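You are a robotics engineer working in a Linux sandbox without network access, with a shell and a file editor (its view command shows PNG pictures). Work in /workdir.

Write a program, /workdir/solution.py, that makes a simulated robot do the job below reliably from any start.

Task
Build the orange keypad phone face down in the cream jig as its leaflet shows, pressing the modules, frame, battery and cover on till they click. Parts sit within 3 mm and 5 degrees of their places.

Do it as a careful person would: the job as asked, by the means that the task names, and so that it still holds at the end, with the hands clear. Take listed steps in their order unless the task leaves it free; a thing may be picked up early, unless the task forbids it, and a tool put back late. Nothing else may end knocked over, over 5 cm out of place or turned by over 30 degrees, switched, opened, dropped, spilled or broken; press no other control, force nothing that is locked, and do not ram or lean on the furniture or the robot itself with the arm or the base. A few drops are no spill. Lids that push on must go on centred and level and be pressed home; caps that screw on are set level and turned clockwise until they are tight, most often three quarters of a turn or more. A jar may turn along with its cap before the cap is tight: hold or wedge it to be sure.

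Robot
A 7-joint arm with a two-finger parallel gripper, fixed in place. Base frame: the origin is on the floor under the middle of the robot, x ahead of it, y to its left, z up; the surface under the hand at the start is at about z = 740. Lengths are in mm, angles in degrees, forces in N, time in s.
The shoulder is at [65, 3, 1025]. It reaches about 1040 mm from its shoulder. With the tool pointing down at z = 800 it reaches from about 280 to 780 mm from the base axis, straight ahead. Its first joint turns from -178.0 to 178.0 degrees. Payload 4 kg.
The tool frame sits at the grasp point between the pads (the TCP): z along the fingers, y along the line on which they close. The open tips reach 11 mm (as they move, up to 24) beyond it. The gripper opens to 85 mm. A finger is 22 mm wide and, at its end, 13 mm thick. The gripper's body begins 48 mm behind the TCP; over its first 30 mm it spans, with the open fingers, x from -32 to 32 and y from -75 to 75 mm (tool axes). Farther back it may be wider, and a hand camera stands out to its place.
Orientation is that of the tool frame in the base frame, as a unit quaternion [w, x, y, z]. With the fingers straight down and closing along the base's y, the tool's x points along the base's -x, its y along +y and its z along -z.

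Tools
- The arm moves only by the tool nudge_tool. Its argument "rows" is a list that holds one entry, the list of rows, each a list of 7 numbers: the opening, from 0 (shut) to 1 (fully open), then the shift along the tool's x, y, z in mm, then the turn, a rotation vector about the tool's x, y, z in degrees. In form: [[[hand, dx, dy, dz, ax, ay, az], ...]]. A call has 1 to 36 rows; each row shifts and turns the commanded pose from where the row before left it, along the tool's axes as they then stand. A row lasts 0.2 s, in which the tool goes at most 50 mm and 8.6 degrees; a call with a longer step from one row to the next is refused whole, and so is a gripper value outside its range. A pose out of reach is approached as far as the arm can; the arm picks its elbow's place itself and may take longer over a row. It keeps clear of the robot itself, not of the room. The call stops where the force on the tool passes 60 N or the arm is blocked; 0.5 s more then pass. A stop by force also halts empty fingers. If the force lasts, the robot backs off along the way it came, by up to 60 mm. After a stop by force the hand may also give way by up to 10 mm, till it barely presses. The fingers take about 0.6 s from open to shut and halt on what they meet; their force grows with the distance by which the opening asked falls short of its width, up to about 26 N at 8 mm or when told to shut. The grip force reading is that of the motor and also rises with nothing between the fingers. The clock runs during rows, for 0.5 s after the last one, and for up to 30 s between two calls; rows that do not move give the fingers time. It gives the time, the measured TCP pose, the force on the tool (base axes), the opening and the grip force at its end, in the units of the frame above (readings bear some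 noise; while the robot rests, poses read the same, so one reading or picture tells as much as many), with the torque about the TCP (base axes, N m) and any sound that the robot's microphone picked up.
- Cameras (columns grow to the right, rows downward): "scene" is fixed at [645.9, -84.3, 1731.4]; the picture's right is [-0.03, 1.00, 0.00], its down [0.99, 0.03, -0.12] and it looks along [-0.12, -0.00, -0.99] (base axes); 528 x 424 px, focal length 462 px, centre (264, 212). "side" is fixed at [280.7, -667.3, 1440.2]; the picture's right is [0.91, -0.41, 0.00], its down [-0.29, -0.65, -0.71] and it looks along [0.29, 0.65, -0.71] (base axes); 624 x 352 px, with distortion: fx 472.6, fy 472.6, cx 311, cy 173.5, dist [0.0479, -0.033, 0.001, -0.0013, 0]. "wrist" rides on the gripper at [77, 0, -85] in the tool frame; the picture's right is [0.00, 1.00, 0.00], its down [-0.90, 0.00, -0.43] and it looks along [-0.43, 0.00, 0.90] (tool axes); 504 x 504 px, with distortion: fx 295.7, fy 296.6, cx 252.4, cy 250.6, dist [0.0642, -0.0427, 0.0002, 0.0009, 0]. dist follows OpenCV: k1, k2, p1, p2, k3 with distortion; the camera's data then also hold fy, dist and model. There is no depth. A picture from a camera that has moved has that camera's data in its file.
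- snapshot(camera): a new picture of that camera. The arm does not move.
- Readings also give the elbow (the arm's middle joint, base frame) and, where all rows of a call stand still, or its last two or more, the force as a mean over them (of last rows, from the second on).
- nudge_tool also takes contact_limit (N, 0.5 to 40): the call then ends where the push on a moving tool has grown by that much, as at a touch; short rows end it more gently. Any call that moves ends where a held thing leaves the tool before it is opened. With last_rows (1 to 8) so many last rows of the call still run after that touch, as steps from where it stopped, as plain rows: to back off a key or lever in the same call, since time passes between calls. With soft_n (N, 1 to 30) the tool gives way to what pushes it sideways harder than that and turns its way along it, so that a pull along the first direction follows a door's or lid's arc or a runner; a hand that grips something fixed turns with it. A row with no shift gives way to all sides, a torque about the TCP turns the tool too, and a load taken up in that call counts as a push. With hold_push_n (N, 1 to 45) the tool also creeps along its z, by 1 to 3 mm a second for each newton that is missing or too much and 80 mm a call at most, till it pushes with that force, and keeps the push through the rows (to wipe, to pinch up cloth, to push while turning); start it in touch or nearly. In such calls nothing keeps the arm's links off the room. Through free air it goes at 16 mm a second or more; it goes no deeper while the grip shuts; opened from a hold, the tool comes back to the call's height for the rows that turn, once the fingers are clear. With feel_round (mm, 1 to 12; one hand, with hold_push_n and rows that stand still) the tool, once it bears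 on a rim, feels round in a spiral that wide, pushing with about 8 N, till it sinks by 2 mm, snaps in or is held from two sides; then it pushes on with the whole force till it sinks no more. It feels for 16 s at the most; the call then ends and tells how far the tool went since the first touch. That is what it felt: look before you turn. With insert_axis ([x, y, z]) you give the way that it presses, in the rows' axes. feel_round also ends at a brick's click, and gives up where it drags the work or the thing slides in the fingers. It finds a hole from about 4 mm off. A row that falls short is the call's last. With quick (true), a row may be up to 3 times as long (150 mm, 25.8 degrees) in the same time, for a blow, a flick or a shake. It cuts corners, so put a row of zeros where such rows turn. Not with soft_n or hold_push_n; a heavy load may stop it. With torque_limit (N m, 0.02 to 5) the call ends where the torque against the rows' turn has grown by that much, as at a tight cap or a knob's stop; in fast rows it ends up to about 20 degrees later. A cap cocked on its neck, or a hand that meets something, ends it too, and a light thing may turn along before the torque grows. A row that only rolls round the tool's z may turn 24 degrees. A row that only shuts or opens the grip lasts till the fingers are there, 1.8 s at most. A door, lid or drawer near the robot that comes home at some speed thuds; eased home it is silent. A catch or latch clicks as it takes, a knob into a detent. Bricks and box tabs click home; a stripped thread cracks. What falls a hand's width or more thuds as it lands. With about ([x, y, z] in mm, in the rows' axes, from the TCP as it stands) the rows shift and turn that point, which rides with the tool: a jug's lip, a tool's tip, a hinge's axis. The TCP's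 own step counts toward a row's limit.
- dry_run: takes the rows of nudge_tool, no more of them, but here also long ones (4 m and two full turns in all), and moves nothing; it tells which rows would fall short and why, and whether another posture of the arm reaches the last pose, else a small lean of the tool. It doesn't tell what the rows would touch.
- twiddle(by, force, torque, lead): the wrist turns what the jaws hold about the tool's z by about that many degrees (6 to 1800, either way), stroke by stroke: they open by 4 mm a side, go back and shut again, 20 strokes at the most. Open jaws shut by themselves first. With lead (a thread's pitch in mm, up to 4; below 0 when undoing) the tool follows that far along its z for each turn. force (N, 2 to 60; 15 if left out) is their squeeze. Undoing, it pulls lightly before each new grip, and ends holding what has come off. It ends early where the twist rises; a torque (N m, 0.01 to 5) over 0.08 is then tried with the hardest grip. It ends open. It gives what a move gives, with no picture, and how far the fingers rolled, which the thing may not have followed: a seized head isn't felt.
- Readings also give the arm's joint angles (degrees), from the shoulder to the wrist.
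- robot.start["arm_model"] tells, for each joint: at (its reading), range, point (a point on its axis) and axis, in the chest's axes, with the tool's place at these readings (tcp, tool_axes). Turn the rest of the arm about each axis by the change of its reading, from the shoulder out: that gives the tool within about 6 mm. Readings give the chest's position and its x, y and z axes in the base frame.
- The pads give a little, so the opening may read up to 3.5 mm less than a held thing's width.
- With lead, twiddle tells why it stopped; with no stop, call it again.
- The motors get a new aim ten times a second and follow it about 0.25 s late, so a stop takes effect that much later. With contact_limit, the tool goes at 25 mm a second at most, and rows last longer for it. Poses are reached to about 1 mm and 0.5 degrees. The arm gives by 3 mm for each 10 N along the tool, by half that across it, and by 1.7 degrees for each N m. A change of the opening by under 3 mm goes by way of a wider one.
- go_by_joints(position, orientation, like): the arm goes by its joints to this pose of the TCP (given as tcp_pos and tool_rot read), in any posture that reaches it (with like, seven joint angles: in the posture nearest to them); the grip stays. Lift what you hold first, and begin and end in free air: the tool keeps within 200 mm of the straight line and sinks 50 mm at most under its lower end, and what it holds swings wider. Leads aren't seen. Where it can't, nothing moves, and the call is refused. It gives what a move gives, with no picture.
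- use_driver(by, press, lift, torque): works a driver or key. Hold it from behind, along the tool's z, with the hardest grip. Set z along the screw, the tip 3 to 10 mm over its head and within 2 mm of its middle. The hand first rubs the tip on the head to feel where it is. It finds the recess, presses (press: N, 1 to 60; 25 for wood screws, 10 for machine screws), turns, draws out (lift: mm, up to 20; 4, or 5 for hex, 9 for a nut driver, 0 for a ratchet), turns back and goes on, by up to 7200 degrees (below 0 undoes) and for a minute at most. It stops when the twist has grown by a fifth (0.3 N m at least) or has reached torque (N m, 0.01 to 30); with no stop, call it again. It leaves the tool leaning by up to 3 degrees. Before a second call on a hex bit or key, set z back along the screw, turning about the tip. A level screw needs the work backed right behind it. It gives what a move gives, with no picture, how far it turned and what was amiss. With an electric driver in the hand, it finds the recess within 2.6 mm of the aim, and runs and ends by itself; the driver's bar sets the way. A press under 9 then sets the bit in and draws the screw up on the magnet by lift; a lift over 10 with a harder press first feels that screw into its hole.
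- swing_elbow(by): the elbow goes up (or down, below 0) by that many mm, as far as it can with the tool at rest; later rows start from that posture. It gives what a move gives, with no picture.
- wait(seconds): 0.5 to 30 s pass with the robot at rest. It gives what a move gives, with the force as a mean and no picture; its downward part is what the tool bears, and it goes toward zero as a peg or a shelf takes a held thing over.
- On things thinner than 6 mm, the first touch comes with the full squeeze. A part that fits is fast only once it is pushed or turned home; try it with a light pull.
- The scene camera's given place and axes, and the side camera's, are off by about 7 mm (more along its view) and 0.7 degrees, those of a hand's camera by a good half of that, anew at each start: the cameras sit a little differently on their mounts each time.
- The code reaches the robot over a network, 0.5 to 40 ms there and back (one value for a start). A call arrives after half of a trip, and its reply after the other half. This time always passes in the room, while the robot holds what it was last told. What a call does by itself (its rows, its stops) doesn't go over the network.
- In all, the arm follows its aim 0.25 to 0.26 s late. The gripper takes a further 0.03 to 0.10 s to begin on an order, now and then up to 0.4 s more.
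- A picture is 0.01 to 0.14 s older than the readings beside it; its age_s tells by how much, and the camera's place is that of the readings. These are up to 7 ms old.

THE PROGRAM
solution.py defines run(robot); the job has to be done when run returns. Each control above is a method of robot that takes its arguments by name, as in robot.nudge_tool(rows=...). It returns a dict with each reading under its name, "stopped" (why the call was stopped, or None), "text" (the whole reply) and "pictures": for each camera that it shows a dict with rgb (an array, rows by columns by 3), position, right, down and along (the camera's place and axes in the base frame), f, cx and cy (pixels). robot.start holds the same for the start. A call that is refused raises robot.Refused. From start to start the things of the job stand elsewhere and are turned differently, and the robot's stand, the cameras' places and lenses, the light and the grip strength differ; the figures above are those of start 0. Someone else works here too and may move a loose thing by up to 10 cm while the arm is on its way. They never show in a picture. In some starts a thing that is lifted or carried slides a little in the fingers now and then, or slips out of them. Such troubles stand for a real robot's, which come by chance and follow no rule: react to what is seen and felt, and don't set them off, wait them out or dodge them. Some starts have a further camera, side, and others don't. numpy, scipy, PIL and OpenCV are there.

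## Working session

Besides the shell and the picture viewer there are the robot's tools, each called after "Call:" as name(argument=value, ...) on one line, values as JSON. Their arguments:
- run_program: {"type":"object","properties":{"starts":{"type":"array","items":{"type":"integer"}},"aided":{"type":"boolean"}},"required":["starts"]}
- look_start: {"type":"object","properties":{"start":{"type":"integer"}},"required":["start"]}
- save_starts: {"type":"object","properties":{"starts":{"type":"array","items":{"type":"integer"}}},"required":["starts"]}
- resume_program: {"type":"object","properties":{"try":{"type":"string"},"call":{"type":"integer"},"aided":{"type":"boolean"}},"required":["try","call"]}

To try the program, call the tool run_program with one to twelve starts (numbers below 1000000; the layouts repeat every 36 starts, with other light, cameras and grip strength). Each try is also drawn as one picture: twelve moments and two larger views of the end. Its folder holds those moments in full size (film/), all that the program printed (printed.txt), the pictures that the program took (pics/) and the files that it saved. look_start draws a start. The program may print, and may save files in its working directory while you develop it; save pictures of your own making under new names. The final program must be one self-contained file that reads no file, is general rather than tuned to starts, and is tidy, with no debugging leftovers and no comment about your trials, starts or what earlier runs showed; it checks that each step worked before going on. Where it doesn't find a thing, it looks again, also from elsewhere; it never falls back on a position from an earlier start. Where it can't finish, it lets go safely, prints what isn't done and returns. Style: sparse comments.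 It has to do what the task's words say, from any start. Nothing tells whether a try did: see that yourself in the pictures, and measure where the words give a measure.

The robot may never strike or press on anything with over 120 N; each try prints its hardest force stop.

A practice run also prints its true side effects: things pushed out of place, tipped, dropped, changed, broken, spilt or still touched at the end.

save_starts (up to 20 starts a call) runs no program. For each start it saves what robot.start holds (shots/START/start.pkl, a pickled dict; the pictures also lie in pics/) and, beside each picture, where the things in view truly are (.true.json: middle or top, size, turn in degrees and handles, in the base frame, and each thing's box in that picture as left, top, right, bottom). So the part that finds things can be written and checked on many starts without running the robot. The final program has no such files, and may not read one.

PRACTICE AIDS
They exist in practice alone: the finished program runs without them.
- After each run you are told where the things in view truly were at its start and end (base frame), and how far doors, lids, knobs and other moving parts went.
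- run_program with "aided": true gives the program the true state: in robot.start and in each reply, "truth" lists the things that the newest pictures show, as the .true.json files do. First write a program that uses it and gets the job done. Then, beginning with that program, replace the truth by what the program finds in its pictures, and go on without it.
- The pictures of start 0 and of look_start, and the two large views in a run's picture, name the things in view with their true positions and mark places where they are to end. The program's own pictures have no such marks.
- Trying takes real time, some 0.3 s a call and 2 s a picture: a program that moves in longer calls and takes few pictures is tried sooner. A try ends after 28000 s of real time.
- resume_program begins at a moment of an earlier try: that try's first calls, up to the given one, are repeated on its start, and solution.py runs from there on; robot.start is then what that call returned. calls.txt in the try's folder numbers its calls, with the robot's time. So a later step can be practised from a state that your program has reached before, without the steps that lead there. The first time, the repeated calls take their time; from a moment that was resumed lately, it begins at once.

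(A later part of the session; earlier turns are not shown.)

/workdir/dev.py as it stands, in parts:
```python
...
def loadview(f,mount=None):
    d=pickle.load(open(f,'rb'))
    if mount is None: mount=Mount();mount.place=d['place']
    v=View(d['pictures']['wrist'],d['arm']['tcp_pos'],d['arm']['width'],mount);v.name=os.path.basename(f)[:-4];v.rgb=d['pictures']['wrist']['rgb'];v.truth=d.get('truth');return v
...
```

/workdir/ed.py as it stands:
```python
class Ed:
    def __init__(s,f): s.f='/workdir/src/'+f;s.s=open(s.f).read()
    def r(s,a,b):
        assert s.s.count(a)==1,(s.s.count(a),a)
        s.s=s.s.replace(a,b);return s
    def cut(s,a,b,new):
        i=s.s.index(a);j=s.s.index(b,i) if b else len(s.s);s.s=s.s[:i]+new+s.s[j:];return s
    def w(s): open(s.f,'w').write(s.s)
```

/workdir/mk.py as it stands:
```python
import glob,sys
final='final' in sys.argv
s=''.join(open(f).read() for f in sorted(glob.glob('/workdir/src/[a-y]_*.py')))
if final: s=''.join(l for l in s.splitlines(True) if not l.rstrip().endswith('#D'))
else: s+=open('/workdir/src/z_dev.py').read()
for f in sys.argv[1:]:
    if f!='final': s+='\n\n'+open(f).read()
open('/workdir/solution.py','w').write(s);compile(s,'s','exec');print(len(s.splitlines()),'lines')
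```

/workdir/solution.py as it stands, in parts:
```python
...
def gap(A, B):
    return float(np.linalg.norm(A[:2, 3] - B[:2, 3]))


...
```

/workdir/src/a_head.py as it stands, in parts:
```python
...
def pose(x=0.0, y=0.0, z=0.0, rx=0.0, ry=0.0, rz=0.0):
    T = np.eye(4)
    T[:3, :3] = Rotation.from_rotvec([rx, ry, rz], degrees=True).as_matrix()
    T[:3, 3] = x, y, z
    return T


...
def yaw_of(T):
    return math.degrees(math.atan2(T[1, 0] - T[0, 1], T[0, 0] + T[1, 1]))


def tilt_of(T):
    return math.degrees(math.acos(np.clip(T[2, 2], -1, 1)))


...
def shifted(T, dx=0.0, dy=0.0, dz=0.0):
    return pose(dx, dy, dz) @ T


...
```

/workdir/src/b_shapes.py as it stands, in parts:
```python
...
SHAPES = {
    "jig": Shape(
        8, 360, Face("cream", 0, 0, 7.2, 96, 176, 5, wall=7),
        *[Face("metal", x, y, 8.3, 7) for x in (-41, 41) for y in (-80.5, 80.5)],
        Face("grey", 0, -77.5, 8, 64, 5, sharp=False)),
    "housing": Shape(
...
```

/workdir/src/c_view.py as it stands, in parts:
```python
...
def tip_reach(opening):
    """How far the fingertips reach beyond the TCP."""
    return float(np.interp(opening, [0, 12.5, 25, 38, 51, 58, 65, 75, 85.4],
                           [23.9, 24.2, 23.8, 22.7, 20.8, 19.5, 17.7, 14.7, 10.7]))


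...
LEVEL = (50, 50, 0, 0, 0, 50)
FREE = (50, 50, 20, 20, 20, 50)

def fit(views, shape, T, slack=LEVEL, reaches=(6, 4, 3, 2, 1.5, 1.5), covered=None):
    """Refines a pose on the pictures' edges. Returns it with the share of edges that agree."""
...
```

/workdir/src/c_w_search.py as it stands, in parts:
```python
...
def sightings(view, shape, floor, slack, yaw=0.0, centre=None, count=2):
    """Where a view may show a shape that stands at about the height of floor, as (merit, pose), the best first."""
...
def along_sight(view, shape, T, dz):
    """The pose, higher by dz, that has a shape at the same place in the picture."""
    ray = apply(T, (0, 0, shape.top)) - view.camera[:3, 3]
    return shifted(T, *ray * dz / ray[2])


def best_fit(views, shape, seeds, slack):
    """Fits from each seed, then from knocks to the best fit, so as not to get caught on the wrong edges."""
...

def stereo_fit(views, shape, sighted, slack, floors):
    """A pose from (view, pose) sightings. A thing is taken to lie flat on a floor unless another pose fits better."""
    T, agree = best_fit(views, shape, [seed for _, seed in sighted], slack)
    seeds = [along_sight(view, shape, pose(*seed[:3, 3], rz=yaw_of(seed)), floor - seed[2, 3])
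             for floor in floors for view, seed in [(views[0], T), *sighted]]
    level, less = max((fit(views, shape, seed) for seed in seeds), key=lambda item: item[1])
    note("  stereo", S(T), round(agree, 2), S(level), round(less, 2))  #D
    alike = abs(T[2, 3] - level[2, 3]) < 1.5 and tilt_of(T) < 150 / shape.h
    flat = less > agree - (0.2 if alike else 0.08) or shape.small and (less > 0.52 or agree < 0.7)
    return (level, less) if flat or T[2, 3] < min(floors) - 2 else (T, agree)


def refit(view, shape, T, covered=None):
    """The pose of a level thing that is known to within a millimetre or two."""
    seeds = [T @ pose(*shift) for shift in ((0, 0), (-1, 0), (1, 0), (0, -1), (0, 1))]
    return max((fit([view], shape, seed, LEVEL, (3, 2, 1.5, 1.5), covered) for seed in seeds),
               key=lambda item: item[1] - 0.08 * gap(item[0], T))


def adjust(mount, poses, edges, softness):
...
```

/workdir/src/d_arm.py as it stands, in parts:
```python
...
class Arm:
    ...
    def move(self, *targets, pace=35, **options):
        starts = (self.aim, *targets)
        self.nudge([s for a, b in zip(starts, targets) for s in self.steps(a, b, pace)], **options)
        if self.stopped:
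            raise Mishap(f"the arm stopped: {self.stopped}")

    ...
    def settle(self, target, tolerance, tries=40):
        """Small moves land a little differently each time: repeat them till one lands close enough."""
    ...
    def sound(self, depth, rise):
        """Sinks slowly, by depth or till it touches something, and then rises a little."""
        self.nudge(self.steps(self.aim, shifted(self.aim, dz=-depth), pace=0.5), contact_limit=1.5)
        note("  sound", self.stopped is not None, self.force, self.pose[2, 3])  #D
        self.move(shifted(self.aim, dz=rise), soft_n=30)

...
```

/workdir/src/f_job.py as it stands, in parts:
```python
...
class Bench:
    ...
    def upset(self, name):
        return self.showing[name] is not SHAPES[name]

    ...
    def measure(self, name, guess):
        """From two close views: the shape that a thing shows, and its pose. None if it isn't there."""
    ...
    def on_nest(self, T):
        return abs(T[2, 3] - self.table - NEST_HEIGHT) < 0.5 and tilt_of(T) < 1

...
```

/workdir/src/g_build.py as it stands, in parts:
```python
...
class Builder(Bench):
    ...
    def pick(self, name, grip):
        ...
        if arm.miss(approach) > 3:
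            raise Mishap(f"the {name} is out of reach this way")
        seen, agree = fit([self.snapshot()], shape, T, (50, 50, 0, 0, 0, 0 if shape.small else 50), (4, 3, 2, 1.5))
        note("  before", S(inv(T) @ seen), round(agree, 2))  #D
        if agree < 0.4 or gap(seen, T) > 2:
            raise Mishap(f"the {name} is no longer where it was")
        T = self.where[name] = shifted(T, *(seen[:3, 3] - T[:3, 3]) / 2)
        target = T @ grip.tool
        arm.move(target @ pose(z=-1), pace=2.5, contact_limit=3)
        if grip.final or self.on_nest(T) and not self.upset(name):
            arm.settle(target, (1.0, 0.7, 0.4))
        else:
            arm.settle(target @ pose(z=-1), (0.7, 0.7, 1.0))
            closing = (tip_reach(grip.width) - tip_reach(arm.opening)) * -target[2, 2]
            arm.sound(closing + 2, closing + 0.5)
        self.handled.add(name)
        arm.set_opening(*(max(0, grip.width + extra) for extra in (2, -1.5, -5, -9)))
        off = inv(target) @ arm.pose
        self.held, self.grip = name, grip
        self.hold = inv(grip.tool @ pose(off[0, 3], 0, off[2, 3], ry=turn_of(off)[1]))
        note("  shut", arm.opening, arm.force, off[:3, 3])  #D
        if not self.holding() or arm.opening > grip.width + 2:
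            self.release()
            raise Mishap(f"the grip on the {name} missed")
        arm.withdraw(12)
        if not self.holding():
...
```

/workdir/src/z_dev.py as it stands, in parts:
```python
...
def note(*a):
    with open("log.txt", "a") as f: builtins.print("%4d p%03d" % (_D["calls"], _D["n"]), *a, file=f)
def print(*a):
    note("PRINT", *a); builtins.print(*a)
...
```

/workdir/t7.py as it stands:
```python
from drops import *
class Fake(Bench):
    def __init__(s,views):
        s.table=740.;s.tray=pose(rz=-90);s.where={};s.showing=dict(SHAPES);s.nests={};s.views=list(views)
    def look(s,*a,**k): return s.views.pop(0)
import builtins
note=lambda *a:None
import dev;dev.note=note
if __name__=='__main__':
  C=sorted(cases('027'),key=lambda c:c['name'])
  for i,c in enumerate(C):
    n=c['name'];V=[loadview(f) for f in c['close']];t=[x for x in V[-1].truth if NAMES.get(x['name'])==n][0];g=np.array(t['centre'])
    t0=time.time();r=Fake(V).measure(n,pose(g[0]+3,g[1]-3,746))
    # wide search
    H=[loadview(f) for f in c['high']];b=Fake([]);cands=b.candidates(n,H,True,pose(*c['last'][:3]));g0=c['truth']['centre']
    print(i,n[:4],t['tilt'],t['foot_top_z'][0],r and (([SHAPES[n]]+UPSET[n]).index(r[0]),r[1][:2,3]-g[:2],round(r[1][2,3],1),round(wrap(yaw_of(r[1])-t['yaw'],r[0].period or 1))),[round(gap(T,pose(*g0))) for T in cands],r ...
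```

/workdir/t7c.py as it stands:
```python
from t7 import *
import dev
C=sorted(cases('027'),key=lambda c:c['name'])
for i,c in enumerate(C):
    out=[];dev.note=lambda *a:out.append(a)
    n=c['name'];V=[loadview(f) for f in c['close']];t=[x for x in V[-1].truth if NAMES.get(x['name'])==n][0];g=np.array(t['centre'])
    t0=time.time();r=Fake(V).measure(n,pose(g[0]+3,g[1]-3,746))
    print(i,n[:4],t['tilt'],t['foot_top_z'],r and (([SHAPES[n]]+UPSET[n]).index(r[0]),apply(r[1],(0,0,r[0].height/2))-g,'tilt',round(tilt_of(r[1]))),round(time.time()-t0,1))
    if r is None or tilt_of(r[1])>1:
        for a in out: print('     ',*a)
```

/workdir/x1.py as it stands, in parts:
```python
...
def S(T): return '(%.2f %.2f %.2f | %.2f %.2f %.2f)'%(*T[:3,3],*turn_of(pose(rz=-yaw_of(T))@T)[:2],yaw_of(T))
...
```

View /workdir/start0/pics/000_scene.png

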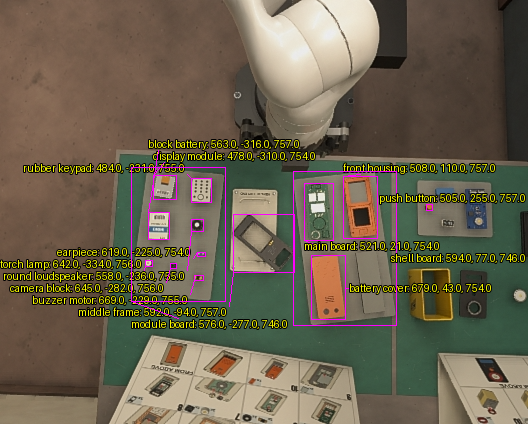

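```bash
cd /workdir; ls shots | head -50 | tr '\n' ' '; ls shots/0 shots/0/pics; python - <<'E'
import json,glob
f=glob.glob('/workdir/shots/0/pics/*scene*.true.json')
d=json.load(open(f[0]))
for x in (d if isinstance(d,list) else d.get('things',d)): print(x)
E
du -sh runs; df -h . | tail -1
```

```text
0 1 10 11 12 13 14 15 16 17 18 19 2 20 21 22 23 24 25 26 27 28 29 3 30 31 32 33 34 35 4 5 6 7 8 9 shots/0:
pics
start.pkl

shots/0/pics:
000_scene.json
000_scene.png
000_scene.true.json
000_side.json
000_side.png
000_side.true.json
000_wrist.json
000_wrist.png
000_wrist.true.json
{'name': 'front housing', 'centre': [508.0, 110.0, 757.0], 'size': [56.0, 128.0, 10.0], 'yaw': -82.0, 'tilt': 0, 'foot_top_z': [752.0, 762.0], 'box': [343, 176, 377, 238]}
{'name': 'rubber keypad', 'centre': [484.0, -231.0, 755.0], 'size': [40.0, 50.0, 6.0], 'yaw': -91.0, 'tilt': 0, 'foot_top_z': [752.0, 758.0], 'box': [191, 178, 211, 202]}
{'name': 'display module', 'centre': [478.0, -310.0, 754.0], 'size': [40.0, 46.0, 4.0], 'yaw': -98.0, 'tilt': 0, 'foot_top_z': [752.0, 756.0], 'box': [153, 175, 176, 199]}
{'name': 'earpiece', 'centre': [619.0, -225.0, 754.0], 'size': [16.0, 8.0, 4.0], 'yaw': -89.0, 'tilt': 0, 'foot_top_z': [752.0, 756.0], 'box': [197, 252, 205, 256]}
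{'name': 'main board', 'centre': [521.0, 21.0, 754.0], 'size': [51.0, 118.0, 3.0], 'yaw': -84.0, 'tilt': 0, 'foot_top_z': [752.0, 755.0], 'box': [304, 183, 333, 240]}
{'name': 'round loudspeaker', 'centre': [558.0, -236.0, 755.0], 'size': [24.0, 24.0, 7.0], 'yaw': -94.0, 'tilt': 0, 'foot_top_z': [752.0, 759.0], 'box': [191, 219, 203, 231]}
{'name': 'camera block', 'centre': [645.0, -282.0, 756.0], 'size': [12.0, 12.0, 8.0], 'yaw': -88.0, 'tilt': 0, 'foot_top_z': [752.0, 760.0], 'box': [170, 263, 176, 268]}
{'name': 'torch lamp', 'centre': [642.0, -334.0, 756.0], 'size': [14.0, 14.0, 8.0], 'yaw': -94.0, 'tilt': 0, 'foot_top_z': [752.0, 760.0], 'box': [145, 260, 152, 266]}
{'name': 'buzzer motor', 'centre': [669.0, -229.0, 755.0], 'size': [18.0, 7.0, 5.0], 'yaw': -99.0, 'tilt': 0, 'foot_top_z': [752.0, 757.0], 'box': [194, 275, 203, 280]}
{'name': 'middle frame', 'centre': [592.0, -94.0, 757.0], 'size': [56.0, 128.0, 14.0], 'yaw': -38.0, 'tilt': 4, 'foot_top_z': [748.0, 765.0], 'box': [233, 214, 294, 272]}
{'name': 'block battery', 'centre': [563.0, -316.0, 757.0], 'size': [40.0, 56.0, 9.0], 'yaw': -90.0, 'tilt': 0, 'foot_top_z': [752.0, 761.0], 'box': [148, 212, 169, 239]}
{'name': 'battery cover', 'centre': [679.0, 43.0, 754.0], 'size': [56.0, 128.0, 4.0], 'yaw': -82.0, 'tilt': 0, 'foot_top_z': [751.0, 756.0], 'box': [311, 255, 345, 319]}
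{'name': 'shell board', 'centre': [594.0, 77.0, 746.0], 'size': [180.0, 312.0, 12.0], 'yaw': -82.0, 'tilt': 0, 'foot_top_z': [740.0, 752.0], 'box': [293, 171, 396, 325]}
{'name': 'module board', 'centre': [576.0, -277.0, 746.0], 'size': [170.0, 272.0, 12.0], 'yaw': -94.0, 'tilt': 0, 'foot_top_z': [740.0, 752.0], 'box': [131, 167, 225, 301]}
{'name': 'push button', 'centre': [505.0, 255.0, 757.0], 'size': [12.0, 12.0, 10.0], 'yaw': -90.0, 'tilt': 0, 'foot_top_z': [752.0, 762.0], 'box': [426, 204, 432, 210]}
4.5G	runs
/dev/vda        252G  6.0G   76G   8% /
```

```bash
cd /workdir; python - <<'E'
from ed import Ed
e=Ed('c_w_search.py')
e.cut('def stereo_fit','def refit','''def stereo_fit(views, shape, sighted, slack, floors):
    """A pose from (view, pose) sightings. A thing is taken to lie flat on a floor unless another pose fits better."""
    def flat(sighted):
        return [along_sight(view, shape, pose(*seed[:3, 3], rz=yaw_of(seed)), floor - seed[2, 3])
                for floor in floors for view, seed in sighted]

    T, agree = best_fit(views, shape, [seed for _, seed in sighted], slack)
    if shape.small:
        level, less = best_fit(views, shape, flat([(views[0], T), *sighted]), ANY_HEIGHT)
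        if less > 0.6 or agree < 0.7:
            T, agree = level, less
    level, less = max((fit(views, shape, seed) for seed in flat([(views[0], T), *sighted])),
                      key=lambda item: item[1] - 0.03 * abs(item[0][2, 3] - T[2, 3]))
    note("  stereo", S(T), round(agree, 2), S(level), round(less, 2))  #D
    alike = abs(T[2, 3] - level[2, 3]) < 1.5 + shape.small and tilt_of(T) < 150 / shape.h
    return (level, less) if less > agree - (0.2 if alike else 0.08) or T[2, 3] < min(floors) - 2 else (T, agree)


''').w()
Ed('c_view.py').r('''FREE = (50''','''ANY_HEIGHT = (50, 50, 20, 0, 0, 50)
FREE = (50''').w()
E
python t7c.py | grep -v '^  '| awk '$3!=0 || /None/ || !/\(0, array/ || 1' ; grep -n "located\|measured" runs/025_start56/log.txt | head -8
```

```text
0 buzz 0 [745.0, 750.0] (0, array([ 0.1,  0. , -0.5]), 'tilt', 0) 3.4
1 buzz 0 [745.0, 750.0] (0, array([ 0.71,  0.23, -0.5 ]), 'tilt', 0) 3.0
2 buzz 0 [740.0, 745.0] (0, array([ 0.04,  0.07, -0.5 ]), 'tilt', 0) 2.7
3 buzz 180 [745.0, 750.0] (1, array([-0.92,  0.21, -5.5 ]), 'tilt', 0) 2.8
4 buzz 0 [740.0, 745.0] (0, array([ 0.46, -0.38, -0.5 ]), 'tilt', 0) 2.7
5 buzz 0 [745.0, 750.0] (0, array([ 0.54,  0.35, -0.5 ]), 'tilt', 0) 3.4
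6 buzz 0 [752.0, 757.0] (0, array([ 0.43,  0.11, -0.5 ]), 'tilt', 0) 3.5
7 came 0 [745.0, 753.0] (0, array([ 0.46, -0.68,  0.  ]), 'tilt', 0) 2.2
8 came 90 [745.0, 757.0] (2, array([ 0.98, -1.12,  0.  ]), 'tilt', 0) 3.2
9 came 0 [745.0, 753.0] (0, array([0.72, 0.17, 0.  ]), 'tilt', 0) 2.6
10 came 180 [745.0, 753.0] (1, array([-0.41,  0.47,  0.  ]), 'tilt', 0) 3.3
11 came 0 [752.0, 760.0] (0, array([0.24, 0.31, 0.  ]), 'tilt', 0) 3.1
12 came 180 [745.0, 753.0] (1, array([-0.03,  0.24,  0.  ]), 'tilt', 0) 3.0
13 came 0 [745.0, 753.0] (0, array([0.4 , 0.55, 0.  ]), 'tilt', 0) 2.6
14 earp 0 [745.0, 749.0] (0, array([-0.4 , -0.16,  0.  ]), 'tilt', 0) 3.0
15 earp 49 [744.0, 760.0] (0, array([-0.29,  0.07,  0.16]), 'tilt', 49) 4.1
16 earp 90 [745.0, 753.0] (2, array([-0.23,  0.06,  0.  ]), 'tilt', 0) 3.1
17 earp 180 [745.0, 749.0] (1, array([-0.05,  0.24,  0.  ]), 'tilt', 0) 2.5
18 earp 0 [740.0, 744.0] (0, array([-0.1 , -0.32,  0.  ]), 'tilt', 0) 2.6
19 earp 0 [752.0, 756.0] (0, array([-0.05,  0.32,  0.  ]), 'tilt', 0) 3.5
20 earp 0 [752.0, 756.0] (0, array([ 0.01, -0.38,  0.  ]), 'tilt', 0) 3.1
21 lamp 0 [745.0, 753.0] (0, array([-0.29, -0.57,  0.  ]), 'tilt', 0) 2.2
22 lamp 0 [745.0, 753.0] (0, array([-0.4 , -0.28,  0.  ]), 'tilt', 0) 2.7
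23 lamp 0 [745.0, 753.0] (0, array([-0.4, -0.5,  0. ]), 'tilt', 0) 2.0
24 lamp 90 [743.0, 761.0] (2, array([ 1.07, -0.28,  0.  ]), 'tilt', 0) 2.5
25 lamp 0 [752.0, 760.0] (0, array([0.21, 0.13, 0.  ]), 'tilt', 0) 2.2
26 lamp 90 [743.0, 761.0] (2, array([-0.8 , -0.09,  0.  ]), 'tilt', 0) 1.9
27 lamp 180 [745.0, 753.0] (1, array([1.21, 0.59, 2.52]), 'tilt', 0) 2.5
28 lamp 180 [745.0, 753.0] (1, array([0.79, 0.99, 1.81]), 'tilt', 0) 2.9
29 spea 0 [752.0, 759.0] (0, array([ 0.01, -0.37,  0.5 ]), 'tilt', 0) 2.9
30 spea 0 [752.0, 759.0] (0, array([ 0.08, -0.43,  0.5 ]), 'tilt', 0) 2.1
31 spea 0 [752.0, 759.0] (0, array([-0.39,  0.11,  0.5 ]), 'tilt', 0) 3.3
32 spea 180 [745.0, 752.0] (1, array([0.26, 0.15, 0.5 ]), 'tilt', 0) 1.6
33 spea 90 [735.0, 769.0] None 4.1
34 spea 0 [745.0, 752.0] (0, array([0.21, 0.42, 0.5 ]), 'tilt', 0) 2.8
35 spea 0 [752.0, 759.0] (0, array([-0.11, -0.14,  0.5 ]), 'tilt', 0) 3.1
36 spea 0 [745.0, 752.0] (0, array([-0.28, -0.64,  0.5 ]), 'tilt', 0) 3.2
21:  37 p012   measured frame (496.65 -27.18 749.26 | 2.2 -3.0 -136.33) 0.93 0.71
30:  61 p015   measured frame (673.49 154.86 749.79 | 2.4 -0.5 -90.03) 0.91 0.75
34:  67 p017   measured jig (564.95 -65.36 740.00 | 0.0 0.0 -90.00) 0.9 0.85
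41:  80 p020   measured housing (515.11 155.09 752.20 | 0.0 0.0 -90.08) 0.98 0.77
56: 119 p025   measured keypad (487.98 -205.81 752.20 | 0.0 0.0 -93.84) 0.97 0.77
74: 180 p031   measured display (478.40 -285.19 752.20 | 0.0 0.0 -100.77) 0.93 0.77
92: 243 p037   measured earpiece (623.53 -206.74 752.20 | 0.0 0.0 -91.17) 0.85 0.73
109: 313 p043   measured board (515.17 65.19 752.20 | 0.0 0.0 -91.80) 0.82 0.73
```

```bash
cd /workdir; cat > t9.py <<'E'
from t7 import *
from multiprocessing import Pool
cv2.setNumThreads(1)
def one(d):
    R=[]
    for l in open(d+'/log.txt'):
        w=l.split()
        if len(w)>4 and w[2]=='measured':
            n=int(w[1][1:]);name=w[3]
            m=[float(x) for x in re.findall(r'-?\d+\.\d*',l.split(name)[1])]
            V=[loadview(d+'/%03d.pkl'%k) for k in (n-1,n)]
            b=Fake(V);b.table=740+(m[2]-752 if abs(m[2]-752)<.6 else 0)
            t0=time.time();r=b.measure(name,pose(m[0]+1,m[1]-1,m[2],rz=m[5]))
            if r is None: R.append((d[-2:],name,'NONE',m[6:]));continue
            sh,T=r
            if sh is not SHAPES[name] or gap(T,pose(*m[:3]))>.4 or abs(T[2,3]-m[2])>.3: R.append((d[-2:],name,sh is SHAPES[name],S(T),m))
            R.append(time.time()-t0)
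    return R
if __name__=='__main__':
    R=sum(Pool(2).map(one,sorted(glob.glob('runs/%s*'%sys.argv[1]))),[])
    for r in R:
        if type(r) is tuple: print(*r)
    t=[r for r in R if type(r) is float];print(len(t),np.mean(t),max(t))
E
time python t9.py 025
```

```text
58 buzzer True (511.03 -65.39 756.96 | 0.0 0.0 -89.00) [510.2, -65.43, 756.82, 0.0, 0.0, -83.46, 0.66, 0.82]
59 display True (636.75 33.93 752.00 | 0.0 0.0 -90.36) [636.5, 34.4, 750.64, 0.1, 0.0, -90.29, 0.97, 0.91]
60 display True (637.39 -15.59 752.00 | 0.0 0.0 -89.91) [637.17, -15.68, 750.69, 0.1, 1.2, -90.02, 0.94, 0.82]
60 display True (637.33 -15.19 752.00 | 0.0 0.0 -89.78) [637.07, -15.23, 750.57, 0.0, 1.3, -89.8, 0.93, 0.81]
62 frame False (532.40 117.04 745.90 | 4.2 9.8 -83.41) [532.36, 119.24, 731.12, 3.5, 10.4, -83.44, 0.64, 0.8]
62 frame False (532.03 117.28 745.55 | 4.5 11.1 -83.18) [532.39, 119.43, 730.81, 3.2, 11.4, -83.4, 0.6, 0.79]
62 frame False (530.93 116.45 745.64 | 3.6 9.2 -83.72) [526.03, 117.06, 730.76, -5.5, -8.5, 96.7, 0.51, 0.54]
62 frame False (532.42 117.29 745.29 | 4.0 10.4 -83.45) [532.41, 119.43, 730.91, 3.5, 11.6, -83.4, 0.63, 0.81]
62 frame False (532.11 117.09 745.42 | 4.0 10.0 -83.07) [532.14, 117.16, 740.0, 0.0, 0.0, 95.88, 0.4, 0.52]
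62 frame False (531.20 116.58 746.04 | 3.6 9.5 -83.77) [531.2, 116.58, 746.04, 3.6, 9.5, -83.77, 0.67, 0.55]
62 frame False (532.34 117.10 745.43 | 4.0 9.9 -83.41) [532.34, 119.32, 730.8, 3.2, 10.6, -83.45, 0.65, 0.79]
62 frame False (532.35 117.29 745.34 | 3.9 10.9 -83.43) [532.44, 119.5, 730.68, 3.5, 12.6, -83.36, 0.64, 0.79]
62 frame False (532.33 117.17 746.38 | 4.6 10.6 -83.12) [532.49, 119.96, 731.22, 3.6, 15.3, -83.19, 0.58, 0.7]
62 frame False (532.17 117.17 745.15 | 3.8 10.1 -83.41) [532.25, 119.42, 730.8, 3.3, 11.2, -83.39, 0.63, 0.78]
62 frame False (532.25 117.28 745.27 | 3.8 10.4 -83.32) [531.0, 117.17, 740.0, 0.0, 0.0, -84.32, 0.59, 0.69]
62 frame NONE [0.4, 0.36]
62 frame False (532.30 117.07 745.20 | 3.9 9.8 -83.43) [532.31, 119.31, 730.81, 3.3, 10.9, -83.39, 0.65, 0.78]
62 frame False (532.56 116.80 747.12 | 5.2 9.0 -83.31) [532.4, 119.81, 730.52, 3.2, 12.8, -83.18, 0.63, 0.81]
62 frame False (530.73 116.30 745.31 | 3.5 9.0 -83.68) [525.97, 117.07, 730.45, -5.2, -8.9, 96.73, 0.53, 0.61]
62 frame False (531.83 117.18 744.47 | 4.0 10.6 -83.43) [532.38, 117.37, 746.11, 4.2, 7.8, -83.6, 0.8, 0.65]
62 frame False (775.86 254.44 752.56 | 0.0 0.0 -90.02) [775.87, 254.5, 752.56, 0.0, -1.7, -90.14, 0.69, 0.64]
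64 display NONE [0.12, 0.5]
212 2.0958926880134725 5.5551300048828125
real	3m52.471s
user	7m26.008s
sys	0m2.294s
```

```bash
cd /workdir; python - <<'E'
from ed import Ed
e=Ed('g_build.py')
e.cut('''        arm.move(target @ pose(z=-1), pace=2.5, contact_limit=3)
''','''        self.handled.add(name)''','''        if grip.final or self.on_nest(T) and not self.upset(name):
            arm.move(target @ pose(z=-1), pace=2.5, contact_limit=3)
            arm.settle(target, (1.0, 0.7, 0.4))
        else:
            closing = (tip_reach(grip.width) - tip_reach(arm.opening)) * -target[2, 2]
            arm.move(shifted(target, dz=5), pace=2.5, contact_limit=3)
            arm.settle(shifted(target, dz=5), (0.7, 0.7, 1.0))
            arm.sound(closing + 6, closing + 0.5)
''').w()
E
python mk.py; cat sec.py
```

```text
1374 lines
import sys,glob
run,name=sys.argv[1],sys.argv[2];skip=sys.argv[3].split(',') if len(sys.argv)>3 else []
for f in sorted(glob.glob(f'runs/{run}*/log.txt')):
    on=name=='pre';print('##',f)
    for l in open(f):
        if ' == ' in l: on=l.split()[-1]==name
        elif on and not any(s in l for s in skip): print(l.rstrip()[:170].replace('np.float64',''))
```

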